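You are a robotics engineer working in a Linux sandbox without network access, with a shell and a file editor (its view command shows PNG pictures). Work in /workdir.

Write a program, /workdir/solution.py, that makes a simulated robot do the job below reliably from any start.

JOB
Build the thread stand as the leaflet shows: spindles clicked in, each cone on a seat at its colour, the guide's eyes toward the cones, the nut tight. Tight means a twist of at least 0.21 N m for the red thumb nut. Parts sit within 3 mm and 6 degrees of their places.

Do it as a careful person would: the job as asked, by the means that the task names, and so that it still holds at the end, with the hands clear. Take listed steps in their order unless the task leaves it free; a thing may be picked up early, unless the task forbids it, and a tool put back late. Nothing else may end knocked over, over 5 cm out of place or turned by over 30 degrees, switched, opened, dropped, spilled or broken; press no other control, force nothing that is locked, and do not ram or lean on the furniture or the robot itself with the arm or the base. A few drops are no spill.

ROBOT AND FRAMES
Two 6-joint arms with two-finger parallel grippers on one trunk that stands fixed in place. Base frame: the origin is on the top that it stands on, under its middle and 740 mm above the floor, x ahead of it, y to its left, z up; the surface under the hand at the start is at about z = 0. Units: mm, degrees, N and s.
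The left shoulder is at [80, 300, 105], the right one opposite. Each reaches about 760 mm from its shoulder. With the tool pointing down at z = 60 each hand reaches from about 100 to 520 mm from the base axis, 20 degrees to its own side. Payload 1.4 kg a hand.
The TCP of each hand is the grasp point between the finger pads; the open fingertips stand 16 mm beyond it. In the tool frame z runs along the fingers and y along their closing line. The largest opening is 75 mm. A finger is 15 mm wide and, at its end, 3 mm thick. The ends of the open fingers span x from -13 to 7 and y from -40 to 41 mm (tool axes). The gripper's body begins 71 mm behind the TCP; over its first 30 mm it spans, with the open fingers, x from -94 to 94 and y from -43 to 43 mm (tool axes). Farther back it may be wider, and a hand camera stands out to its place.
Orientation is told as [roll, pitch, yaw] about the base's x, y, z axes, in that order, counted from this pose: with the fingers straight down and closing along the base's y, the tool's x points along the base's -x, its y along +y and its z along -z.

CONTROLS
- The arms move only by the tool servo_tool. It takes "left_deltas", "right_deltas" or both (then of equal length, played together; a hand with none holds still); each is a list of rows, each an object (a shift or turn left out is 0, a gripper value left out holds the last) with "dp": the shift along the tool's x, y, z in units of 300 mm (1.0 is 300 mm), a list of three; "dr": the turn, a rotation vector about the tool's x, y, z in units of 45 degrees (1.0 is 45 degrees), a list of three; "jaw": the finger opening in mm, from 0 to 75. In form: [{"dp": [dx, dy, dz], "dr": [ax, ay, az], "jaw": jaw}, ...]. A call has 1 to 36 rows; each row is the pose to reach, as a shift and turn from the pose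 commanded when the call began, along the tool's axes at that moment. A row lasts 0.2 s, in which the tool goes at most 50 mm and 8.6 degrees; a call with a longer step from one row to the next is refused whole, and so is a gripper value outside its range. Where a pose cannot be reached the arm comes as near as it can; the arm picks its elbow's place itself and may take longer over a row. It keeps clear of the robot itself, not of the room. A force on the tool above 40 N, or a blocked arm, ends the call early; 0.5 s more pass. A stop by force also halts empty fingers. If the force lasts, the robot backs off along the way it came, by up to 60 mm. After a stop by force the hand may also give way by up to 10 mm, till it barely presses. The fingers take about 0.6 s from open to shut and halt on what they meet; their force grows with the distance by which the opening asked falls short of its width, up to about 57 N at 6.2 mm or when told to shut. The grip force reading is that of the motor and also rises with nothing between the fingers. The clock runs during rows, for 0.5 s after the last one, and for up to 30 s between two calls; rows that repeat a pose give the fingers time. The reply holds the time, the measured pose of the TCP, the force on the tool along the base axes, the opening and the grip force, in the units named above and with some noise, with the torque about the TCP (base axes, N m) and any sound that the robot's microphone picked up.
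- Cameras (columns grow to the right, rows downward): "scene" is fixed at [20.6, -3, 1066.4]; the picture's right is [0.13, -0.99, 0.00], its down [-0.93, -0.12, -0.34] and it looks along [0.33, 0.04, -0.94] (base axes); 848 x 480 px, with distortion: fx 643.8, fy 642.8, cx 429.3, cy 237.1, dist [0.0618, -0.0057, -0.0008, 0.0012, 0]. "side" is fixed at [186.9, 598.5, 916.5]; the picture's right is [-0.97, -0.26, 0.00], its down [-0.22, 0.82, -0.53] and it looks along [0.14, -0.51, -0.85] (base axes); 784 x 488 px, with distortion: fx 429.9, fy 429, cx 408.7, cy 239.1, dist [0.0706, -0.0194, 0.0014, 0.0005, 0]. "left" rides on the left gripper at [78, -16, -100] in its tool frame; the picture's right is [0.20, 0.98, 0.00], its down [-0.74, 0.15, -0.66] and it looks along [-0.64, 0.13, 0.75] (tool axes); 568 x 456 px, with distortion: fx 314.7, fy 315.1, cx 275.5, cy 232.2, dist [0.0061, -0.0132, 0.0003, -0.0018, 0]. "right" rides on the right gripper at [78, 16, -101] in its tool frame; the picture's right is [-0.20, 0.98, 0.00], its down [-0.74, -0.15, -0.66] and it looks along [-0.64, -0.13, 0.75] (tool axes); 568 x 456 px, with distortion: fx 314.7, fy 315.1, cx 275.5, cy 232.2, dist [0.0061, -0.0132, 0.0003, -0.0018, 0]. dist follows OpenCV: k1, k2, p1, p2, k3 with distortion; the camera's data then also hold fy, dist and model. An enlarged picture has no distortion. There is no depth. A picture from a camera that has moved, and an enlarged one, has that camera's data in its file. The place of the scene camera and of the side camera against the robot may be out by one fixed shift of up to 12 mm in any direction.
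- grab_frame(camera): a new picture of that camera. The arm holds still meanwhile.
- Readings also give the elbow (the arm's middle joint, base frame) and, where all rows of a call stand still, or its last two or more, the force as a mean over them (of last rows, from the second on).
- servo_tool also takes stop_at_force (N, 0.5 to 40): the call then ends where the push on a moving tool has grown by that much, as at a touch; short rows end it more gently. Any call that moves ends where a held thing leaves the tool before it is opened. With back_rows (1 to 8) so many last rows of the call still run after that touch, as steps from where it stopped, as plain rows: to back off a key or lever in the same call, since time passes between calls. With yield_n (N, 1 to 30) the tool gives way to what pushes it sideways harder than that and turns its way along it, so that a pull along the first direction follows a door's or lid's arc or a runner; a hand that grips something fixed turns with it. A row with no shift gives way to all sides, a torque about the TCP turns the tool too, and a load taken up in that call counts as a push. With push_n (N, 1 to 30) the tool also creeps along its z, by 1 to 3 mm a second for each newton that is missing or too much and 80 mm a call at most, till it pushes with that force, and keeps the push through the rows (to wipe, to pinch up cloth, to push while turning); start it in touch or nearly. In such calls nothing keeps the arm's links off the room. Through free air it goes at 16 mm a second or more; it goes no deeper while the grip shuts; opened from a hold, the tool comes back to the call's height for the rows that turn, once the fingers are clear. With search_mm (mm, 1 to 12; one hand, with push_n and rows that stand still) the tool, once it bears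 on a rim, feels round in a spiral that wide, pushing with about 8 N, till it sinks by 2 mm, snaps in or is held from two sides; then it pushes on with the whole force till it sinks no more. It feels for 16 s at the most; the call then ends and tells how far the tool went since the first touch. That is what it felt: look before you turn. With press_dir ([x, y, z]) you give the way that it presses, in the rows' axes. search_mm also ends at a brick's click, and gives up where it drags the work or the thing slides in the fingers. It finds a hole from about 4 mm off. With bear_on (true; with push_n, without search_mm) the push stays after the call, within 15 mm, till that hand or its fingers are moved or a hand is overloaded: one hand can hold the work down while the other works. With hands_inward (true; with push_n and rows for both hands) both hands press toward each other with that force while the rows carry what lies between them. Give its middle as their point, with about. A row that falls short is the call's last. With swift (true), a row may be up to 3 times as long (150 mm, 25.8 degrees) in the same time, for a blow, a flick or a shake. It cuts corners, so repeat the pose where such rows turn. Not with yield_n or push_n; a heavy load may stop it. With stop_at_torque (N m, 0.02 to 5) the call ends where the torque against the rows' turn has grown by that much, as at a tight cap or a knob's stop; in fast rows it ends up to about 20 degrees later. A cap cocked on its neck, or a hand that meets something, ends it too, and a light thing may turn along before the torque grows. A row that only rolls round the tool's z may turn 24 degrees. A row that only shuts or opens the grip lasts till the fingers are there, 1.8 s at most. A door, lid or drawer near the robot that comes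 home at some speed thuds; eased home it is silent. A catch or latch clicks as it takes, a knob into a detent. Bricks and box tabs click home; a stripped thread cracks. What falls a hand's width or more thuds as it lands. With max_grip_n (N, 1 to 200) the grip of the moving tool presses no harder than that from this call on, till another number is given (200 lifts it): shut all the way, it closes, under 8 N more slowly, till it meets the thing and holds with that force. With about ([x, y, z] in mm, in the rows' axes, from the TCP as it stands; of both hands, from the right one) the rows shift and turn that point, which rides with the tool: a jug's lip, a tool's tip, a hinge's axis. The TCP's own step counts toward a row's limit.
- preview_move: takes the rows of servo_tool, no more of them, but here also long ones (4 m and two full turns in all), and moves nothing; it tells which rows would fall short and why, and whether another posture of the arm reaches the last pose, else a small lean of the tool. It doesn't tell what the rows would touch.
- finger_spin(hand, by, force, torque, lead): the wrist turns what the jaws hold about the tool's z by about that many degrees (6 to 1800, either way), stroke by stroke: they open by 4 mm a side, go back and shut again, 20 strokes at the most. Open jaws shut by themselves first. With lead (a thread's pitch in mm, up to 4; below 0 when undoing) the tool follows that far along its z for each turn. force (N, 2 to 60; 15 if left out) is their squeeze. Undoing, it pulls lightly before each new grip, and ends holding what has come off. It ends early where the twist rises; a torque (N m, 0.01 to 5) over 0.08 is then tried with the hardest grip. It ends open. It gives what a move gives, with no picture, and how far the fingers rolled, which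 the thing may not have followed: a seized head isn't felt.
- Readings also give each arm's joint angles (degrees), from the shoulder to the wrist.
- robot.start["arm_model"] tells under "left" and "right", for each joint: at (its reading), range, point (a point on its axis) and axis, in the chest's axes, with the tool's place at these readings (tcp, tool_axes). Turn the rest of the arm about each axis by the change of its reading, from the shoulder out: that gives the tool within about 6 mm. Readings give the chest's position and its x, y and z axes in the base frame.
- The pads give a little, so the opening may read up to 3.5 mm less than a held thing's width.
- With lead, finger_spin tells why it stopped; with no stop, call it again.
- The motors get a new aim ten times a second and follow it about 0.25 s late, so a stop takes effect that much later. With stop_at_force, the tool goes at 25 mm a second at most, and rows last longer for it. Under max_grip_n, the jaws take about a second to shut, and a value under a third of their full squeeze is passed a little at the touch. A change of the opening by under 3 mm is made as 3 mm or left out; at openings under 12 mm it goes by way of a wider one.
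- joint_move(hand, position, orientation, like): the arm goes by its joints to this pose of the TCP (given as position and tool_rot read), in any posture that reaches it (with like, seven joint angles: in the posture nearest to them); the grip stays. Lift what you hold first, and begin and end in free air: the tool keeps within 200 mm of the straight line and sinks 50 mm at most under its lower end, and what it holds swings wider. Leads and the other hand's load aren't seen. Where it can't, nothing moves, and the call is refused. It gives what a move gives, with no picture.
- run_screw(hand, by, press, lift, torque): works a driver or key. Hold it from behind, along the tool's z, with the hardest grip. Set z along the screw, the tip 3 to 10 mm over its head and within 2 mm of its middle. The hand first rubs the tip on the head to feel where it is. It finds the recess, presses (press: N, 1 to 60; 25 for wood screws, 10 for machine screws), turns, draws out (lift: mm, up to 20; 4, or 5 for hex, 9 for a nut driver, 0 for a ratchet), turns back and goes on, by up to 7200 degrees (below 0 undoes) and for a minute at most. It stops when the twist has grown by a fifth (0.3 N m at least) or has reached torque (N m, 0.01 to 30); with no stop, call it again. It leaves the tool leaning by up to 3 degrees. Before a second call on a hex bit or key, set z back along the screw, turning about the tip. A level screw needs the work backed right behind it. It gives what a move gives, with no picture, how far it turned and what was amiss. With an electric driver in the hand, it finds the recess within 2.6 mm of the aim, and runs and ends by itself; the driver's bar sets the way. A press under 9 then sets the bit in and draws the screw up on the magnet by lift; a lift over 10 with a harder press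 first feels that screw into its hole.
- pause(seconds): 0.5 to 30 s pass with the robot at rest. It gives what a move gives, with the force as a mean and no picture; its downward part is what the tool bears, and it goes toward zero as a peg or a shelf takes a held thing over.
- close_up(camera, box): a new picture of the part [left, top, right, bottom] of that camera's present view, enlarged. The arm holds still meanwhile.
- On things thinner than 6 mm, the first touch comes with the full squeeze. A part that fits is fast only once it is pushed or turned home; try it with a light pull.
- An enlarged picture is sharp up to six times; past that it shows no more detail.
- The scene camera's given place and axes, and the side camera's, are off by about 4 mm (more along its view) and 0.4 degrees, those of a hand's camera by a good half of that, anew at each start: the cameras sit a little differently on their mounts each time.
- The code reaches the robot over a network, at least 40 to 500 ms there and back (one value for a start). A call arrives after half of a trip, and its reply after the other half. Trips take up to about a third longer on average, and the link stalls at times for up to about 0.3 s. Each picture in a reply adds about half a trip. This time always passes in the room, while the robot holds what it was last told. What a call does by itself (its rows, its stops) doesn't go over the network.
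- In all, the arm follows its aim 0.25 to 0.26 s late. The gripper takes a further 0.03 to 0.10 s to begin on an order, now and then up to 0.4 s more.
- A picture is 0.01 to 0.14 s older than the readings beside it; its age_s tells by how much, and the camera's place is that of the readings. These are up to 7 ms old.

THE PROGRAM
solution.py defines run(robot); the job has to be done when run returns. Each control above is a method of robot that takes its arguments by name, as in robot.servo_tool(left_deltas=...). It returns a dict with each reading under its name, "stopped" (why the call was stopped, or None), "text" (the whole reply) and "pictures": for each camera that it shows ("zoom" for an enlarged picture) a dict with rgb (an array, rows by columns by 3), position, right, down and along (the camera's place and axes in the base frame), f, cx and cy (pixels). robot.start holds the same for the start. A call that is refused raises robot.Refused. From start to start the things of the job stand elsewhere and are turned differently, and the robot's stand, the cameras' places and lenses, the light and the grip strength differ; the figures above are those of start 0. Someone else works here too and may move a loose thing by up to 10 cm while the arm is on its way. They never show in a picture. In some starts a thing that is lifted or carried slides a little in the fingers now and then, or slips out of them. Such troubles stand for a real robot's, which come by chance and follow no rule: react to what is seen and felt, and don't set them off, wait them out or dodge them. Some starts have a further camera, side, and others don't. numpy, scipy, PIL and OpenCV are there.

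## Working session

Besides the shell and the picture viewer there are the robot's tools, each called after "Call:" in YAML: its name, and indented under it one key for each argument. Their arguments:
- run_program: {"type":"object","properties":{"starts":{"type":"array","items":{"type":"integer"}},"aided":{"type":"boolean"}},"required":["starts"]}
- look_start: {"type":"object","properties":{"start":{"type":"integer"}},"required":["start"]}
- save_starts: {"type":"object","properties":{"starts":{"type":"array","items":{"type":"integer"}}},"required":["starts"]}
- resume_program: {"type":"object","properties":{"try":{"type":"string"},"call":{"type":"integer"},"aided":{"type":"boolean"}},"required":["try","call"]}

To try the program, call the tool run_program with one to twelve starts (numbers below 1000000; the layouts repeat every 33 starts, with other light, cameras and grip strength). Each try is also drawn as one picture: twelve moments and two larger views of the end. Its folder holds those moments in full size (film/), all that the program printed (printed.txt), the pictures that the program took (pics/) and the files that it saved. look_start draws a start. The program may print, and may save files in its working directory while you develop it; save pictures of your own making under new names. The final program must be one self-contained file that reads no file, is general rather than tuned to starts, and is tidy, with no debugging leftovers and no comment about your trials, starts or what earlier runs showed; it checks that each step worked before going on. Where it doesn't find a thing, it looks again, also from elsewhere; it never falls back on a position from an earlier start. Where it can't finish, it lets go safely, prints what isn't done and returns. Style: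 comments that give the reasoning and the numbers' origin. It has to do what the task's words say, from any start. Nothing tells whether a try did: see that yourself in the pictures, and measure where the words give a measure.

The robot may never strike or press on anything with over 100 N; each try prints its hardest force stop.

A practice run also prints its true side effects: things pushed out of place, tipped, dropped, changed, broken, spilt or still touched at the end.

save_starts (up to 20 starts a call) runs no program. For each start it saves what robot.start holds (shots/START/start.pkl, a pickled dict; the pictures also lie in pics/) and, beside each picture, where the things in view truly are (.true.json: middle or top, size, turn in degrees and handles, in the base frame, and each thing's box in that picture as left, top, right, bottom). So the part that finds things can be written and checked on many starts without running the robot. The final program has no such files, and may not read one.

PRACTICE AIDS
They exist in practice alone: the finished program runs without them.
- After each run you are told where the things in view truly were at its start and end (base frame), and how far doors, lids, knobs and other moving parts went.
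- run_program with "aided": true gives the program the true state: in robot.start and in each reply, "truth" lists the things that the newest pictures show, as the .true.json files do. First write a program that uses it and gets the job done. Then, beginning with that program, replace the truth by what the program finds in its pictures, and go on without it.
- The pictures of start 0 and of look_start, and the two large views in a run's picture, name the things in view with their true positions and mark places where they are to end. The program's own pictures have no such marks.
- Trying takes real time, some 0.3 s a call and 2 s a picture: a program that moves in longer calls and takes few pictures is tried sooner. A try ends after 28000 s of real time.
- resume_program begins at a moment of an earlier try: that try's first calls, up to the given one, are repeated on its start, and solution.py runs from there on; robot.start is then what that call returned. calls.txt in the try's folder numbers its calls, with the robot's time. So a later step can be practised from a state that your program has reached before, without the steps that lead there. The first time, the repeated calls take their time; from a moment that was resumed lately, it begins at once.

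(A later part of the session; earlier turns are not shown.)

```bash
cd /workdir; cat src/40_arm.py src/45_armclass.py src/50_cell.py
```

```text
# ----------------------------------------------------------------------------------------------
# The arms. Joint angles are kept as six radians, signed alike for both arms. The link lengths
# and joint ranges are those of robot.start["arm_model"], turned back to the zero pose.
# ----------------------------------------------------------------------------------------------
TOOL_DOWN = np.diag([-1.0, 1.0, -1.0, 1.0])
LOW = np.array([-148, -88, 2, -88, -88, -118]) * DEG
HIGH = np.array([148, 118, 175, 88, 88, 118]) * DEG
UPPER_ARM, FOREARM, WRIST, REACH = 264.0, (245.0, 0.0, 60.0), 74.0, (44.0, 0.0, 166.3)
LINK_MASS = (1.5, 1.0, 0.5, 1.1)  # kg, rough: they only scale the sag that is calibrated
STIFFNESS = np.array([80, 80, 80, 25, 10, 10])  # N m a radian, from the force readings in a push
FRICTION = np.array([0.24, 0.5, 0.48, 0.45, 0.42, 0.33]) * DEG  # how far a joint rests behind its aim

# What may differ from the readings, as (usual value, deviation), in mm and degrees: joint zeros,
# the foot's place and tilt, the camera's mount, sag per N m of gravity, and play in the joints.
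ERRORS = np.array([(0, 1.5)] * 6 + [(0, 6)] * 3 + [(0, 0.8)] * 2 + [(0, 2.5)] * 3 + [(0, 0.3)] * 3
                  + [(0, 1e-3), (0.06, 0.05), (0.14, 0.07), (0.14, 0.1), (0.27, 0.1), (0, 1e-3)]
                  + [(-0.15, 0.03), (-0.02, 0.02), (0, 0.02), (-0.02, 0.02), (-0.06, 0.03), (-0.02, 0.02)])


def links(foot, q):
    """Frames of the six joints and of the TCP; q may hold many postures."""
    q = np.moveaxis(np.asarray(q), -1, 0)
    frames = [foot @ turn(2, q[0])]
    for offset, axis, angle in (((20, 0, 105), 1, q[1]), ((0, 0, UPPER_ARM), 1, q[2] - np.pi / 2),
                                (FOREARM, 1, q[3] - np.pi / 2), ((0, 0, -WRIST), 0, -q[4]),
                                ((0, 0, 0), 2, -q[5])):
        frames.append(frames[-1] @ shift(offset) @ turn(axis, angle))
    return frames + [frames[-1] @ TOOL_DOWN @ shift(REACH)]


def jacobian(frames, point):
    """Rows: turn and shift (mm) of a point on the hand for one radian of each joint."""
    axes = np.stack([frames[j][..., :3, k] * sign for j, (k, sign) in
                     enumerate(((2, 1), (1, 1), (1, 1), (1, 1), (0, -1), (2, -1)))], -2)
    levers = np.stack([point - frame[..., :3, 3] for frame in frames[:6]], -2)
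    return np.swapaxes(np.concatenate([axes, np.cross(axes, levers)], -1), -1, -2)


def gravity(frames):
    """The joints' torque (N m) from the arm's weight."""
    places = [frame[..., :3, 3] for frame in frames]
    centres = [(places[j] + places[j + 1]) / 2 for j in (1, 2, 3)] + [0.7 * places[5] + 0.3 * places[6]]
    return sum(-9.81e-3 * mass * jacobian(frames, centre)[..., 5, :] * (np.arange(6) <= last)
               for mass, centre, last in zip(LINK_MASS, centres, (1, 2, 3, 5)))


def solve_joints(foot, T):
    """Joint angles for TCP poses, NaN where the arm is too short. The last two axes meet in the
    plane of the first four links, so the solution is closed."""
    W = inv(foot) @ T @ shift(np.negative(REACH)) @ TOOL_DOWN
    heading = np.arctan2(W[..., 1, 3], W[..., 0, 3])
    W = turn(2, -heading) @ W
    pitch = np.arctan2(W[..., 0, 2], W[..., 2, 2])
    out = W[..., 0, 3] - 20 + WRIST * np.sin(pitch)
    up = W[..., 2, 3] - 105 + WRIST * np.cos(pitch)
    forearm = np.linalg.norm(FOREARM)
    cosine = (out ** 2 + up ** 2 - UPPER_ARM ** 2 - forearm ** 2) / (2 * UPPER_ARM * forearm)
    bend = np.arccos(np.where(np.abs(cosine) <= 1, cosine, np.nan))
    shoulder = np.arctan2(out, up) - np.arctan2(forearm * np.sin(bend), UPPER_ARM + forearm * np.cos(bend))
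    elbow = bend + np.arctan2(FOREARM[2], FOREARM[0])
    return np.stack([heading, shoulder, elbow, pitch + np.pi - shoulder - elbow,
                     np.arcsin(np.clip(W[..., 1, 2], -1, 1)), -np.arctan2(W[..., 1, 0], W[..., 1, 1])], -1)


def joint_room(q):
    """Degrees to the nearest joint limit; negative where there is no such posture."""
    return np.nan_to_num(np.minimum(q - LOW, HIGH - q).min(-1) / DEG, nan=-99)


def tool_turn(heading, tilt):
    """The tool pointing down, tipped by tilt toward a heading, with its closing line level."""
    return turn(2, heading) @ turn(1, np.negative(tilt)) @ TOOL_DOWN


def eased(distance):
    """Shares of a way that is so many full rows long, with a soft start and end."""
    n = int(np.ceil(1.5 * distance)) + 1
    t = np.arange(1, n + 1) / n
    return t * t * (3 - 2 * t)


class Arm:
    """One arm: its readings (q), its command (aim), and the model that tells where it truly is."""

    def __init__(self, cell, name):
        self.cell, self.name = cell, name
        self.side = 1 if name == "right" else -1
        self.foot = shift(*cell.reply["arm_model"][name]["point"][0][:2], 0)
        self.errors = ERRORS[:, 0].copy()
        self.q = self.aim = solve_joints(self.foot, self.read_pose())
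        self.mount = inv(self.read_pose()) @ camera_pose(cell.reply["pictures"][name])
        self.way = np.zeros(6)  # on which side of its play each joint lies, -1 to 1
        self.held = self.in_hand = None

    def reading(self, what):
        return np.array(self.cell.reply[f"{self.name}_{what}"])

    def read_pose(self):
        turned = Rotation.from_euler("xyz", self.reading("tool_rot"), degrees=True)
        return pose(turned.as_rotvec(), self.reading("position")) @ TOOL_DOWN

    def update(self):
        # The pose is the finer reading, but with the elbow near straight it leaves the joints in
        # doubt. So both count, each by its scatter: 0.05 degrees and 0.1 mm.
        q = solve_joints(self.foot, self.read_pose())
        read = (self.reading("joint angles")[[0, 1, 3, 4, 5, 6]] - (0, 0, 0, 0, 90, 0)) * DEG
        read[[0, 4, 5]] *= self.side
        frames = links(self.foot, q)
        J = jacobian(frames, frames[-1][:3, 3]) * np.repeat([1, 0.05 * DEG / 0.1], 3)[:, None]
        q = q + np.linalg.solve(J.T @ J + np.eye(6), read - q)
        self.way = np.clip(self.way + (q - self.q) / (0.15 * DEG), -1, 1)
        self.q = q
        if self.held:
            self.held.T = self.tcp() @ self.in_hand

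    # The model.
    def true_foot(self, errors):
        return self.foot @ pose((*errors[9:11] * DEG, 0), errors[6:9])

    def bias(self, q, way, errors):
        return (errors[:6] + errors[17:23] * gravity(links(self.foot, q)) + errors[23:] * way) * DEG

    def frames(self, q, way=0, errors=None):
        errors = self.errors if errors is None else errors
        return links(self.true_foot(errors), q + self.bias(q, way, errors))

    def lens_mount(self, errors=None):
        errors = self.errors if errors is None else errors
        return shift(errors[11:14]) @ self.mount @ pose(errors[14:17] * DEG)

    def tcp(self):
        return self.frames(self.q, self.way)[-1]

    def joints_for(self, T, way=0):
        """The readings at which the TCP is truly at T."""
        q = solve_joints(self.true_foot(self.errors), T)
        return q - self.bias(q - self.errors[:6] * DEG, way, self.errors)

    def body(self, q=None, opening=None):
        """The hand and the links as things, at present or for many postures."""
        frames = self.frames(self.q, self.way) if q is None else self.frames(q)
        opening = self.reading("gripper_width") if opening is None else opening
        return [Thing("hand", hand_shape(2 * round(float(opening) / 2)), frames[-1]),
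                Thing("camera", CAMERA_CASE, frames[-1] @ self.lens_mount()),
                Thing("bracket", BRACKET, frames[-1]),
                *(Thing("link", LINKS[j], frames[j]) for j in (3, 2, 1, 0))]

    # Motion.
    def send(self, aims, jaw=None, **options):
        """Commands these postures, one to a row. A call's rows count from its first pose, so
        16 rows of 8 degrees keep their turn under half a circle."""
        path = np.vstack([self.aim, aims])
        poses = links(self.foot, path)[-1]
        steps = np.linalg.norm(twist_between(poses[:-1], poses[1:]).reshape(-1, 2, 3), axis=2)
        parts = (steps / (8.3 * DEG, 48)).max(1).astype(int) + 1
        aims = [aim for a, b, n in zip(path, path[1:], parts) for aim in np.linspace(a, b, n + 1)[1:]]
        for first in range(0, len(aims), 16):
            batch = np.array(aims[first:first + 16])
            rows = [{"dp": (T[:3, 3] / 300).tolist(),
                     "dr": (Rotation.from_matrix(T[:3, :3]).as_rotvec() / (45 * DEG)).tolist(),
                     **({} if jaw is None else {"jaw": float(jaw)})}
                    for T in inv(links(self.foot, self.aim)[-1]) @ links(self.foot, batch)[-1]]
            reply = self.cell.call("servo_tool", **{self.name + "_deltas": rows}, **options)
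            self.aim = batch[-1]
            if reply["stopped"] or "out of reach" in reply["text"]:
                self.take_up_command()
                raise Trouble(f"the {self.name} arm stopped: {reply['stopped'] or 'out of reach'}")

    def take_up_command(self):
        """Rows count from the command, which a stop leaves unknown. joint_move sets it anew."""
        T = links(self.foot, self.q)[-1]
        self.aim = self.q
        turned = Rotation.from_matrix((T @ TOOL_DOWN)[:3, :3]).as_euler("xyz", degrees=True)
        self.cell.call("joint_move", hand=self.name, position=T[:3, 3].tolist(),
                       orientation=turned.tolist())

    def lead(self, lead, step):
        """How far the command must lead for a step. A joint that goes on keeps its lag; one that
        turns back gets a little less than its usual friction, as falling short is easier to mend."""
        onward = np.maximum(lead * np.sign(step), 0.75 * FRICTION)
        return np.sign(step) * np.where(np.abs(step) > 0.7 * DEG, FRICTION, np.minimum(onward, 2.5 * FRICTION))

    def follow(self, postures, jaw=None):
        """Goes through the postures; each joint's command leads by what its friction takes."""
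        lead, resting, aims = self.aim - self.q, self.q, []
        for q in postures:
            moving = np.abs(q - resting) > 0.05 * DEG
            lead = np.where(moving, self.lead(lead, q - resting), lead)
            resting = np.where(moving, q, resting)
            aims.append(np.clip(resting + lead, LOW, HIGH))
        self.send(aims + aims[-1:], jaw)

    def line_to(self, T, pace=25.0):
        """Postures along the straight line to T, up to pace mm apart."""
        start = self.tcp()
        twist = twist_between(start, T)
        rows = max(np.linalg.norm(twist[3:]) / pace, np.linalg.norm(twist[:3]) / (6 * DEG))
        poses = np.array([nudged(start, twist * share) for share in eased(rows)])
        plain = self.joints_for(poses)
        if joint_room(plain).min() < 0.5:
            raise Trouble(f"the {self.name} arm cannot reach along that line")
        steps = np.diff(np.vstack([self.joints_for(start), plain]), axis=0)
        ways = itertools.accumulate(steps, lambda way, step: np.clip(way + step / (0.08 * DEG), -1, 1),
                                    initial=self.way)
        return self.joints_for(poses, np.array(list(ways))[1:])

    def glide(self, T, pace=25.0, jaw=None):
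        self.follow(self.line_to(T, pace), jaw)

    def settle(self, T, within=0.5, point=(0, 0, 0)):
        """Brings a point on the hand (tool frame) to within so many mm of its place at T, seen
        from above. The big joints stick and slip by some mm, so the wrist does the last part."""
        for _ in range(5):
            here = apply(self.tcp(), point)
            miss = apply(T, point) - here
            if np.linalg.norm(miss) > 3:
                self.glide(T)
            elif np.linalg.norm(miss[:2]) > within:
                step = np.zeros(6)
                step[3:5] = np.linalg.solve(jacobian(self.frames(self.q), here)[3:5, 3:5], miss[:2])
                self.follow([self.q + step])
            else:
                break

    def bear(self, T, point, force, torque=(0, 0, 0)):
        """The command at which the hand, held at T, presses on a point with this force (N) and
        torque (N m). Simply aiming deeper would push sideways as well."""
        q = self.joints_for(T)
        J = jacobian(self.frames(q), point)
        return q + (np.dot(torque, J[:3]) + np.dot(force, J[3:]) / 1000) / STIFFNESS

    def ramp(self, aims, step=1.0):
        """Moves the command through these postures, by some degrees a row, and rests."""
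        rows = [self.aim]
        for aim in aims:
            rows += list(np.linspace(rows[-1], aim, int(np.abs(aim - rows[-1]).max() / (step * DEG)) + 2)[1:])
        self.send(rows[1:] + rows[-1:] * 2)

    def jaws(self, opening, rows=4, **options):
        self.send([self.aim] * rows, opening, **options)


# ----------------------------------------------------------------------------------------------
# The cell: both arms, the cameras and all that is known to stand on the table.
# ----------------------------------------------------------------------------------------------
FAR = 45.0  # clearances beyond this all count the same


def clearance(movers, obstacles):
    """The least gap between the movers, which have many poses each, and the obstacles."""
    points = np.concatenate([apply(m.T, m.shape.skin) for m in movers], -2).astype(np.float32)
    gaps = np.full(len(points), FAR)
    low, high = points.min(1), points.max(1)
    for thing in obstacles:
        corners = apply(thing.T, thing.shape.corners)
        lo, hi = corners.min(0) - FAR, corners.max(0) + FAR
        rows = np.flatnonzero(((high > lo) & (low < hi)).all(1))
        row, column = np.nonzero(((points[rows] > lo) & (points[rows] < hi)).all(2))
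        if len(row):
            np.minimum.at(gaps, rows[row], thing.shape.gap(apply(inv(thing.T), points[rows[row], column])))
    return gaps


def canopy(height, with_leaflet=False):
    """Room to keep out of where it is not known what stands there: the table up to some height,
    and the strip beyond the arms' reach in which a leaflet may lean."""
    solids = [box((130, 900), (-900, 900), (0, height))]
    if with_leaflet:
        solids.append(Solid([(x, y, z) for y in (-900, 900) for x, z in ((510, 0), (670, 280), (900, 280), (900, 0))]))
    return Thing("canopy", Shape(solids), np.eye(4))


class Cell:
    def __init__(self, robot):
        self.robot, self.reply = robot, robot.start
        self.random = np.random.default_rng(0)
        self.arms = [Arm(self, "left"), Arm(self, "right")]
        self.fixed = {name: picture for name, picture in robot.start["pictures"].items()
                      if name not in ("left", "right")}
        self.places = {name: camera_pose(picture) for name, picture in self.fixed.items()}
        self.lenses = {name: Lens(picture) for name, picture in robot.start["pictures"].items()}
        self.things = []
        # The table, sunk a little as fingertips have to work right on it, and the scene camera's pole.
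        self.fixtures = [Thing("table", Shape([box((-500, 1500), (-1500, 1500), (-100, -10))]), np.eye(4)),
                         Thing("pole", Shape([drum((65, 0), (65, 70)), drum((40, 0), (40, 1000))]), np.eye(4))]
        self.unknown = [canopy(205, True)]

    def call(self, name, **arguments):
        try:
            reply = getattr(self.robot, name)(**arguments)
        except self.robot.Refused as refusal:
            raise Trouble(f"{name} was refused: {refusal}")
        if "left_position" in reply:
            self.reply = reply
            for arm in self.arms:
                arm.update()
        return reply

    def other(self, arm):
        return self.arms[arm is self.arms[0]]

    # Pictures.
    def view(self, eye, about=None, width=None):
        """A picture by an arm or a fixed camera; enlarged if a point and a width (mm) are given."""
        name = eye.name if isinstance(eye, Arm) else eye
        T = eye.tcp() @ eye.lens_mount() if isinstance(eye, Arm) else self.places[name]
        lens = self.lenses[name]
        if about is None:
            picture = self.call("grab_frame", camera=name)["pictures"][name]
        else:
            local = apply(inv(T), about)
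            # Six times is the most that an enlarged picture resolves.
            half = np.clip(width / 2 * lens.focal[0] / max(local[2], 30), lens.size[1] / 12, lens.size[1] / 2)
            half = half * lens.size / lens.size[1]
            middle = np.clip(lens.project(local), half, lens.size - half)
            frame = [int(round(v)) for v in (*(middle - half), *(middle + half))]
            picture = self.call("close_up", camera=name, box=frame)["pictures"]["zoom"]
        return View(picture, Thing(name, None, T), self.blockers(eye))

    def blockers(self, eye):
        return [part for arm in self.arms for part in arm.body()
                if not (arm is eye and part.name in ("camera", "bracket"))] + self.fixtures[1:] * (eye != "scene")

    # Keeping clear.
    def standing(self, *without):
        held = [arm.held for arm in self.arms]
        return [thing for thing in self.things if thing not in held and thing not in without]

    def room(self, arm, postures, opening=None, around=None):
        """For each posture, the arm's clearance. Unless the obstacles are given, all count, and
        so does what the arm carries."""
        hand, camera, bracket, wrist, forearm = arm.body(postures, opening)[:5]
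        movers = [hand, camera, bracket]
        if around is None:
            other = self.other(arm)
            around = self.standing() + self.unknown + other.body() + [other.held] * bool(other.held)
            movers += [arm.held.at(hand.T @ arm.in_hand)] if arm.held else []
        around = around + self.fixtures
        # The links are only roughly known, so they keep 10 mm more.
        return np.minimum(clearance(movers, [*around, arm.body()[-1]]),
                          clearance([wrist, forearm], around) - 10)

    def raised(self, arm, q, rise):
        """The posture with the hand so much higher; it tips outward where the wrist runs out."""
        T = arm.frames(q)[-1]
        inward = unit((arm.foot[:3, 3] - T[:3, 3]) * (1, 1, 0))
        for pull in (0, 30, 60, 100, 150):
            high = arm.joints_for(shift(UP * rise + inward * pull) @ T)
            if np.isfinite(high).all():
                return np.clip(high, LOW + 3 * DEG, HIGH - 3 * DEG)
        return q

    def rows_through(self, arm, corners):
        """Postures along straight lines in joint space, paced to 40 mm and 7 degrees a row."""
        fine = np.vstack([np.linspace(a, b, 30) for a, b in zip(corners, corners[1:])])
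        poses = links(arm.foot, fine)[-1]
        steps = twist_between(poses[:-1], poses[1:])
        rows = np.maximum.reduce([np.linalg.norm(steps[:, 3:], axis=1) / 40,
                                  np.linalg.norm(steps[:, :3], axis=1) / (7 * DEG),
                                  np.abs(np.diff(fine, axis=0)).max(1) / (9 * DEG)])
        done = np.r_[0, np.cumsum(rows + 1e-9)]
        # Three rows to speed up and three to slow down.
        speeds = np.minimum(1, np.minimum(*(np.arange(1, int(done[-1]) + 5)[::k] for k in (1, -1))) / 4)
        marks = np.cumsum(speeds) / speeds.sum() * done[-1]
        return np.stack([np.interp(marks, done, joint) for joint in fine.T], 1)

    def route(self, arm, goal, opening=None):
        """Rows to a posture that keep 25 mm from all things, less only near the two ends."""
        if joint_room(goal) < 0:
            return None
        heights = [arm.frames(q)[-1][2, 3] for q in (arm.q, goal)]
        best = (-np.inf, None)
        for height in (0, 140, 200, 260, 320, 400):
            tops = [self.raised(arm, q, max(height - z, 25 * (height > 0))) for q, z in zip((arm.q, goal), heights)]
            rows = self.rows_through(arm, [arm.q, *(tops if height else []), goal])
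            path = np.vstack([arm.q, rows])
            checked = np.vstack([path[0], np.stack([(path[1:] + path[:-1]) / 2, path[1:]], 1).reshape(-1, 6)])
            gaps = self.room(arm, checked, opening)
            places = links(arm.foot, checked)[-1][:, :3, 3]
            ends = [gaps[k] - 3 + 0.2 * np.linalg.norm(places - places[k], axis=1) for k in (0, -1)]
            spare = (gaps - np.minimum(np.minimum(*ends), 25)).min()
            if spare > best[0]:
                best = (spare, rows)
            if spare >= 0:
                break
        return best[1] if best[0] > -8 else None

    def travel(self, arm, goal, opening=None):
        rows = self.route(arm, goal, opening)
        if rows is None:
            raise Trouble(f"no free way for the {arm.name} arm")
        arm.follow(rows, opening)

    def park(self, arm):
        """High up and turned to its own side, where it is out of the way and of the pictures."""
        heading = -arm.side * 50 * DEG
        place = arm.foot[:3, 3] + (290 * np.cos(heading), 290 * np.sin(heading), 330)
        goal = arm.joints_for(shift(place) @ tool_turn(heading, 40 * DEG))
        if np.abs(goal - arm.q).max() > 3 * DEG:
            self.travel(arm, goal)

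    # Looking.
    def outlooks(self, arm, target, distance, elevation, bearing=(-180, 180), count=20000):
        """Postures in which the hand's camera has the target in the half of its picture that
        the fingers leave free. The ranges tell where the camera may be, seen from the target."""
        far = self.random.uniform(*distance, count)
        up, around, roll, pitch, pan = (self.random.uniform(*span, count) * DEG for span in
                                        (elevation, bearing, (-180, 180), (-27, -12), (-20, 20)))
        T = shift(target) @ turn(2, around) @ turn(1, -up - np.pi / 2)
        T[:, :3, 3] -= T[:, :3, 2] * far[:, None]
        postures = arm.joints_for(T @ turn(2, roll) @ turn(1, pan) @ turn(0, pitch) @ inv(arm.lens_mount()))
        # Near its own foot the arm would refuse to go on.
        frames = links(arm.foot, np.nan_to_num(postures))
        outside = np.min([np.linalg.norm((T[:, :2, 3] - arm.foot[:2, 3]), axis=1)
                          for T in (frames[-1], frames[-1] @ arm.mount)], 0) > 150
        return postures[(joint_room(postures) > 6) & outside & (np.abs(postures[:, 0]) < 110 * DEG)]

    def sight(self, arm, q, points, things):
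        """The share of the points that the arm's camera would see from this posture."""
        hand = arm.body(q)[0]
        T = hand.T @ arm.lens_mount()
        inside = self.lenses[arm.name].holds(self.lenses[arm.name].project(apply(inv(T), points)), 10)
        return (inside & ~hidden(points, T[:3, 3], [hand, *self.other(arm).body(), *things])).mean()

    def go_and_look(self, arm, postures, points, things, costs=0.0, needed=0.85):
        """Goes to the nearest of the postures that is free and shows the points."""
        costs = costs + np.linalg.norm((postures - arm.q) * (1, 1, 1, 0.7, 0.7, 0.5), axis=1)
        ranked = []
        for q in itertools.islice(self.free(arm, postures[np.argsort(costs)]), 120):
            share = self.sight(arm, q, points, things)
            if share > 0.3:
                ranked.append((-min(share, needed), len(ranked), q))
            if sum(entry[0] == -needed for entry in ranked) == 3:
                break
        for _, _, q in sorted(ranked)[:6]:
            rows = self.route(arm, q)
            if rows is not None:
                arm.follow(rows)
                return True
        return False

    def free(self, arm, postures):
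        """Those of the postures, in their order, that keep 20 mm from everything."""
        for first in range(0, len(postures), 40):
            batch = postures[first:first + 40]
            # A camera has no need to dip among the cones.
            above = clearance(arm.body(batch)[:2], [canopy(105)])
            yield from batch[np.minimum(self.room(arm, batch) - 10, above) > 20]
```

```bash
cd /workdir; cat src/60_calibrate.py src/70_handling.py src/80_fitting.py
```

```text
# ----------------------------------------------------------------------------------------------
# Calibration. Each arm looks at the stand's base from several postures. The base's edges tell
# where the camera truly was, and the arm's model is fitted to that.
# ----------------------------------------------------------------------------------------------
def rise_from_start(cell):
    """Straight up, tipping outward as the wrist needs it, and then to the parking places."""
    for arm in cell.arms:
        arm.take_up_command()
        arm.glide(shift(arm.tcp()[:3, 3] + 160 * UP) @ tool_turn(arm.q[0], 35 * DEG), 35)
        cell.park(arm)


def sight_base(cell, arm, base, doubt):
    """One picture's measure of the base, which may appear up to doubt mm off its place."""
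    view = cell.view(arm)
    seen = base.at(base.T)
    if doubt > 4:
        sweep([view], seen, turn(2, np.arange(-6, 6.1, 1.5) * DEG * doubt / 50), doubt, doubt / 10)
    for reach in (max(doubt / 6, 4), 3):
        seen.cov = spread(seen.T, (4, 4, 3), (10, 10, 15))
        fit([view], [seen], reach, cell.things[1:])
    note("base sighting", arm.name, [view], [seen], twist_between(base.T, seen.T))
    if seen.support < 0.6 or seen.seen < 120:
        return None
    # The model itself is good to about 0.08 degrees and 0.35 mm.
    cov = seen.posterior + spread(seen.T, [0.08] * 3, [0.35] * 3)
    return arm.q, arm.way, inv(view.camera.T) @ seen.T, np.linalg.cholesky(inv(cov)).T


def fit_model(sightings, base, guess):
    """Fits the errors of the arms, and the base's place on the table. Returns the misfits."""
    arms = [arm for arm in sightings if sightings[arm]]
    data = {arm: [np.array(column) for column in zip(*sightings[arm])] for arm in arms}

    def unpack(x):
        T = nudged(guess, np.array([0, 0, 0.6 * DEG * x[2], 6 * x[0], 6 * x[1], 0]))
        return T, ERRORS[:, 0] + ERRORS[:, 1] * x[3:].reshape(len(arms), -1)

    def misfit(x):
        T, errors = unpack(x)
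        parts = []
        for arm, e in zip(arms, errors):
            q, way, seen, weight = data[arm]
            twists = twist_between(T, arm.frames(q, way, e)[-1] @ arm.lens_mount(e) @ seen)
            parts.append(np.einsum("nij,nj->ni", weight, twists).ravel())
        return np.concatenate([*parts, x])

    start = np.concatenate([np.zeros(3), *((arm.errors - ERRORS[:, 0]) / ERRORS[:, 1] for arm in arms)])
    result = least_squares(misfit, start, loss="soft_l1", f_scale=3, max_nfev=25)
    base.T, errors = unpack(result.x)
    for arm, e in zip(arms, errors):
        arm.errors = e
    return np.linalg.norm(result.fun[:-len(start)].reshape(-1, 6), axis=1)


def calibrate(cell, base, sightings, guess, count, distance, elevation):
    """Takes count more sightings with each arm, from postures unlike those so far."""
    marks = BASE.creases[::8, :3]
    for arm in cell.arms:
        postures = cell.outlooks(arm, base.middle(), distance, elevation, count=40000)[:800]
        visited, wanted = [entry[0] for entry in sightings[arm]], len(sightings[arm]) + count
        for _ in range(2 * count):
            novelty = np.min([np.linalg.norm(postures - q, axis=1) for q in visited or [arm.q]], 0)
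            if len(sightings[arm]) == wanted or not cell.go_and_look(
                    arm, postures, apply(base.T, marks), cell.things[1:], -3 * novelty * bool(visited), 0.7):
                break
            visited.append(arm.q)
            sighting = sight_base(cell, arm, base, (50, 40, 30, 20, 12)[min(len(sightings[arm]), 4)])
            if sighting:
                sightings[arm].append(sighting)
                note("model", arm.name, arm.q / DEG, fit_model(sightings, base, guess)[-1])
        if len(sightings[arm]) < wanted - 2:
            raise Trouble(f"the {arm.name} camera does not show the base clearly")
        cell.park(arm)


def look_over(cell):
    """Six pictures by each hand from 470 mm up, which between them cover all within reach."""
    pictures = []
    for arm in cell.arms:
        for way, headings in ((1, (55, 15, -25)), (-1, (-50, -20, 10))):
            for heading in headings:
                outer = -arm.side
                cell.travel(arm, np.array([outer * heading, -12, 85, 80, outer * way * 38, -outer * way * 108]) * DEG)
                pictures.append((cell.view(arm), arm, arm.q, arm.way))
        cell.park(arm)
    return pictures


# ----------------------------------------------------------------------------------------------
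# Handling. A grip is the tool's pose in the part's frame. The hand comes and goes along its own
# axis, which keeps the part in its camera's view, and it lifts and lowers straight up and down.
# ----------------------------------------------------------------------------------------------
class Lost(Trouble):
    """A part is not where it was seen last."""


Kind = collections.namedtuple("Kind", "grips turns width opening force")
Move = collections.namedtuple("Move", "cost arm grip spin")
ROUND = turn(2, np.arange(24) * 15 * DEG)
SQUARE = turn(2, np.arange(4) * np.pi / 2)
KEYED = np.eye(4)[None]


def grip(height, tilt, pad=0.0):
    """The part's axis passes between the pads at this height, pad mm beyond the TCP."""
    return shift(0, 0, height) @ tool_turn(0, tilt * DEG) @ shift(0, 0, -pad)


def tip_grip(tilt):
    """For flat parts: the fingertips' lowest corner stays 2 mm above the part's underside."""
    return grip(2 + 6 * np.cos(tilt * DEG) + 6.5 * abs(np.sin(tilt * DEG)), tilt, 9)


# Grips come with a cost. The wrist cannot point the tool straight down above z = 180, so tall
# work needs a tilt. At 10 degrees the wrist lies over the TCP, which suits a hard push. The bar
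# is taken between two of its eyes, and the mast as low as the gripper's body allows, so that the
# camera sees its foot. Cones and seats are hollow, so they get a light grip.
KINDS = {
    SPINDLE: Kind([(abs(t - 10) / 15, grip(78, t)) for t in (10, 20, 0, 30, 40, 50, 60)], ROUND, 10, 26, 60),
    SEAT: Kind([(abs(t - 10) / 25, grip(20, t, 6)) for t in (10, 20, 0, 30, 40, -15, -30, 55)], ROUND, 25, 42, 25),
    CONE: Kind([(abs(t - 25) / 30, grip(72, t, 4)) for t in (25, 15, 35, 45, 0, 55, -15, -30)], ROUND, 40, 58, 18),
    MAST: Kind([(abs(t - 20) / 20, grip(max(MAST_TOP - 67 / np.cos(t * DEG), 100), t, 5))
                for t in (20, 10, 30, 40, 0, 50, 60)], SQUARE, 14, 32, 60),
    BAR: Kind([(abs(t - 20) / 30, shift(x, 0, 0) @ turn(2, flip) @ tip_grip(t))
               for t in (20, 30, 10, 0, -15, -25) for x in (-30, 30) for flip in (0, np.pi)], KEYED, 20, 36, 60),
    NUT: Kind([(abs(t - 25) / 15, tip_grip(t)) for t in (25, 32, 18)], ROUND, 31, 46, 40),
}


def stance(cell, arm, kind, tools, rise, around):
    """Of several tool poses, the one that is best to come to, to leave, and to rise from by so
    many mm: its cost and its index."""
    ways = np.stack([tools @ shift(0, 0, -40), tools @ shift(0, 0, -20), tools,
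                     shift(UP * rise / 2) @ tools, shift(UP * rise) @ tools], 1)
    q = arm.joints_for(ways)
    slack = joint_room(q).min(1)
    # A straight wrist is the most exact, and postures near a limit leave no room to correct.
    costs = np.where(slack > 3, (q[:, 2, 4] / 0.7) ** 2 + (q[:, 2, 5] / 1.8) ** 2
                     + np.maximum(10 - slack, 0) / 7, np.inf)
    best = (np.inf, None)
    for k in np.argsort(costs):
        if costs[k] >= best[0]:
            break
        gap = min(cell.room(arm, q[k, :3], kind.opening, around).min(),
                  cell.room(arm, q[k, 3:], kind.width, around).min())
        cost = costs[k] + (max(15 - gap, 0) / 6) ** 2
        if gap > 2.5 and cost < best[0]:
            best = (cost, k)
    return best


def plan(cell, part, goal, rise, start=None):
    """The best arm and grip to take the part to a goal pose that is entered from rise mm above.
    A round or square part may arrive spun about its own axis."""
    kind, around = KINDS[part.shape], cell.standing(part)
    start = part.T if start is None else start
    best = Move(np.inf, None, None, None)
    for arm in cell.arms:
        for cost, G in kind.grips:
            if cost < best.cost:
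                pick_cost, i = stance(cell, arm, kind, start @ kind.turns @ G, 30, around)
                if cost + pick_cost < best.cost:
                    place_cost, j = stance(cell, arm, kind, goal @ kind.turns @ G, rise, around)
                    if cost + pick_cost + place_cost < best.cost:
                        best = Move(cost + pick_cost + place_cost, arm, kind.turns[i] @ G,
                                    kind.turns[j] @ inv(kind.turns[i]))
    return best


def free_length(arm, T, way, longest):
    """How far, up to longest mm, the tool can go from T along a direction."""
    lengths = np.arange(0, longest + 1, 5)
    poses = np.array([shift(way * length) @ T for length in lengths])
    blocked = np.flatnonzero(joint_room(arm.joints_for(poses)) < 2)
    return lengths[max(blocked[0] - 1, 0)] if len(blocked) else lengths[-1]


def clear_of(part, T):
    """How far back along its axis the tool must be for even shut fingers to clear the part."""
    backs = np.arange(10, 130, 5)
    hands = Thing("hand", hand_shape(0), np.array([T @ shift(0, 0, -back) for back in backs]))
    return backs[np.argmax(clearance([hands], [part]) > 8)]


def inspect(cell, arm, part, reach):
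    """Measures a standing part with the hand's camera."""
    view = cell.view(arm, part.middle(), min(0.8 * part.size(), 200) + 2 * reach + 20)
    seen, others = part.at(part.T), cell.standing(part)
    sweep([view], seen, [np.eye(4)], reach, 1.5, others)
    # Its height is free by 1.5 mm, to take up what the arm's model misses here.
    seen.cov = spread(seen.T, (0.4, 0.4, 0.01 if KINDS[part.shape].turns is ROUND else 3), (5, 5, 1.5))
    fit([view], [seen], 2.5, others, {seen: part.T})
    note("inspect", [view], [seen], twist_between(part.T, seen.T))
    if seen.support < 0.55 or seen.seen < 25:
        raise Lost(f"the {part.name} is not where it was")
    part.T = seen.T


def take_hold(cell, arm, part, G):
    """Comes up to the part, looking as it comes, and shuts the fingers on it."""
    kind, T = KINDS[part.shape], part.T @ G
    near = clear_of(part, T)
    far = free_length(arm, T, -T[:3, 2], near + 40)
    cell.travel(arm, arm.joints_for(T @ shift(0, 0, -far)), kind.opening)
    inspect(cell, arm, part, 12)
    if far > near + 10:
        arm.glide(part.T @ G @ shift(0, 0, -near))
        inspect(cell, arm, part, 4)
    T = part.T @ G
    arm.glide(T, 12)
    arm.settle(T, 1.0)
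    note("at grip", twist_between(T, arm.tcp()))
    before = arm.tcp()
    arm.jaws(0, 6, max_grip_n=kind.force)
    note("shut", arm.reading("gripper_width"), arm.reading("gripper_force"), twist_between(T, arm.tcp()))
    # The pads give, so the opening may read 3.5 mm under the part's width.
    if not kind.width - 5 < arm.reading("gripper_width") < kind.width + 3:
        arm.jaws(kind.opening)
        arm.glide(T @ shift(0, 0, -far))
        raise Lost(f"the fingers missed the {part.name}")
    # Shutting brings the part's middle between the pads.
    in_hand = inv(arm.tcp()) @ part.T
    arm.held, arm.in_hand = part, shift(0, -apply(in_hand, (0, 0, G[2, 3]))[1], 0) @ in_hand


def pick(cell, part, move):
    arm = move.arm
    take_hold(cell, arm, part, move.grip)
    arm.glide(shift(UP * free_length(arm, arm.tcp(), UP, 60)) @ arm.tcp(), 12)
    note("lifted", arm.reading("gripper_width"), arm.reading("contact_force"))


def let_go(cell, arm):
    """Takes the strain out of the arm, so that it does not spring, then opens and draws back."""
    part = arm.held
    arm.ramp([arm.q])
    arm.jaws(KINDS[part.shape].opening)
    arm.held, T = None, arm.tcp()
    back = free_length(arm, T, -T[:3, 2], clear_of(part, T) + 15)
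    arm.glide(T @ shift(0, 0, -back), 15)


def watch(cell, arm, point):
    """Brings the other arm's camera to see the point from the side of this arm's camera."""
    watcher = cell.other(arm)
    sight = (arm.tcp() @ arm.lens_mount())[:3, 3] - point
    postures = cell.outlooks(watcher, point, (200, 520), (12, 50))
    across = (watcher.frames(postures)[-1] @ watcher.lens_mount())[:, :3, 3] - point
    alike = np.abs(unit(across[:, :2]) @ unit(sight[:2]))
    costs = 4 * alike ** 2 + np.linalg.norm(across, axis=1) / 100
    points = point + np.array(list(itertools.product((-12, 12), (-12, 12), (2, 25))))
    blockers = [*cell.standing(), *arm.body()]
    return [watcher] if cell.go_and_look(watcher, postures, points, blockers, costs, 1.0) else []


def loose_in_hand(part, tool):
    """Between flat pads a part can slide and swing, but hardly leave their plane."""
    lever = np.eye(6)
    lever[3:, :3] = np.cross(np.eye(3), part.T[:3, 3] - tool[:3, 3]).T
    return lever @ spread(tool, (0.7, 2, 1), (2, 0.8, 2)) @ lever.T


def find_near(view, thing, others, reach, axes=np.eye(3)[:2]):
    """Shifts a thing to where a picture shows it, and tells if it does show it."""
    trial = thing.at(thing.T)
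    if len(view.outline(thing, others)[0]) < 25 or sweep([view], trial, KEYED, reach, 0.7, others, axes) < 0.4:
        return False
    thing.T = trial.T
    return True


def sight_work(cell, eyes, target, point, width, search):
    """Measures the held part and its target in the same pictures. Their distance from each other
    is then exact, whatever the arms' models miss. Returns the target as the first eye has it."""
    arm, others = eyes[0], cell.standing(target)
    part, tool, seen = arm.held, arm.tcp(), target.at(target.T)
    views = [cell.view(eye, point, width) for eye in eyes]
    ticks = np.arange(-search, search + 0.1, 0.75) * DEG
    before = part.T
    sweep(views[:1], part, inv(arm.in_hand) @ turn(1, ticks) @ arm.in_hand, search, 0.7,
          [seen, *others], tool[:3, [0, 2]].T)
    anchor = seen if find_near(views[0], seen, [part, *others], 5) else part
    for view in views[1:]:
        # The two arms' models differ by a mm or two, so the second camera is set by what both see.
        there, across = anchor.at(anchor.T), view.camera.T[:3, :2].T
        find_near(view, there, [t for t in (part, seen, *others) if t is not anchor], 5, across)
        view.camera.T = anchor.T @ inv(there.T) @ view.camera.T
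        view.camera.cov = spread(view.camera.T, [0.15] * 3, [1.5] * 3)
        if anchor is part:
            find_near(view, seen, [part, *others], 5, across)
    # The mast has play in its socket; the base lies flat.
    seen.cov = spread(seen.T, *(((1, 1, 1.5), (1.5, 1.5, 1)) if target.shape is MAST else ((0.3, 0.3, 0.5), (2.5, 2.5, 1.5))))
    part.cov = loose_in_hand(part, tool)
    fit(views, [part, seen], 1.8, others, {seen: target.T, part: before})
    note("work", views, [part, seen], twist_between(before, part.T), twist_between(target.T, seen.T))
    arm.in_hand = inv(tool) @ part.T
    return seen


# ----------------------------------------------------------------------------------------------
# Fitting. A site is a part's final pose in its target's frame, and how deep it goes in.
# ----------------------------------------------------------------------------------------------
Site = collections.namedtuple("Site", "target pose depth")


def tool_for(arm, goal, height):
    """The tool's pose that has the held part so high over its goal."""
    return shift(UP * height) @ goal @ inv(arm.in_hand)


def offset(arm, goal):
    return arm.held.T[:3, 3] - goal[:3, 3]


def push(arm, goal, force, height=None):
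    """Presses on the held part's foot with a force (N) while it stands upright over its goal."""
    height = offset(arm, goal)[2] if height is None else height
    arm.ramp([arm.bear(tool_for(arm, goal, height), goal[:3, 3] + UP * height, force)])


def line_up(cell, eyes, site, widths, within):
    """Brings the part to hang 4 mm over its site. Returns its goal as the carrying arm has it."""
    arm = eyes[0]
    for look, width in enumerate(widths):
        mouth = apply(site.target.T @ site.pose, UP * site.depth)
        seen = sight_work(cell, eyes, site.target, (mouth + arm.held.middle()) / 2 if look == 0 else mouth + 12 * UP,
                          width, 6 if look == 0 else 1.5)
        goal = seen.T @ site.pose
        T = tool_for(arm, goal, site.depth + 4)
        if look == 0:
            arm.glide(T, 10)
        arm.settle(T, within, arm.in_hand[:3, 3])
        note("lined up", twist_between(T @ arm.in_hand, arm.held.T))
    return goal


def enter(arm, goal, rim, deep=5.0):
    """Lowers the part some mm past a rim. If it lands on the rim, it is drawn toward the middle
    under a light push, harder each time, till it drops in."""
    arm.glide(tool_for(arm, goal, rim - deep), 3)
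    for step in range(9):
        off = offset(arm, goal)
        note("enter", off - UP * rim, arm.reading("contact_force"))
        if off[2] < rim - deep / 2:
            return
        down = 2 + 0.5 * step
        push(arm, goal, -down * (UP + min(0.2 * step, 1.2) * unit(off * (1, 1, 0))), off[2] - 1)
    raise Trouble(f"the {arm.held.name} does not go in")


def lower(arm, goal):
    """Slides the part down to its goal, 20 mm at a time, and presses it there lightly."""
    while offset(arm, goal)[2] > 4:
        before = offset(arm, goal)[2]
        arm.glide(tool_for(arm, goal, max(before - 20, 0)), 7)
        note("lower", offset(arm, goal), arm.reading("contact_force"))
        if offset(arm, goal)[2] > before - 2:
            break
    push(arm, goal, -4 * UP)
    note("down", twist_between(goal, arm.held.T), arm.reading("contact_force"))


def click_home(arm, goal):
    """Pushes harder step by step till the click is heard; push fits take up to 25 N."""
    for force in range(10, 38, 4):
        push(arm, goal, -force * UP, 1)
        note("press", force, twist_between(goal, arm.held.T), arm.reading("contact_force"))
        if "heard" in arm.cell.reply["text"]:
            push(arm, goal, -2 * UP, 0)
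            return
    push(arm, goal, -2 * UP, 0)
    raise Trouble("the spindle does not click")


def install(cell, part, site, move):
    arm = move.arm
    site = site._replace(pose=site.pose @ move.spin)
    pick(cell, part, move)
    goal = site.target.T @ site.pose
    cell.travel(arm, arm.joints_for(tool_for(arm, goal, site.depth + 20)))
    close = part.shape not in (SEAT, CONE)
    eyes = [arm] + (watch(cell, arm, goal[:3, 3] + UP * site.depth) if close else [])
    goal = line_up(cell, eyes, site, (150, 90) if close else (260,), 0.5 if close else 1.0)
    enter(arm, goal, site.depth, 5 if close else 10)
    if part.shape is BAR:
        arm.glide(tool_for(arm, goal, 14), 5)
        enter(arm, goal, 11)
    if part.shape is SPINDLE:
        click_home(arm, goal)
    else:
        lower(arm, goal)
    let_go(cell, arm)
    part.T = site.target.T @ site.pose
    for eye in eyes:
        note("after", [cell.view(eye, part.middle(), part.size() + 30)], [part])
    if eyes[1:]:
        cell.park(eyes[1])
```

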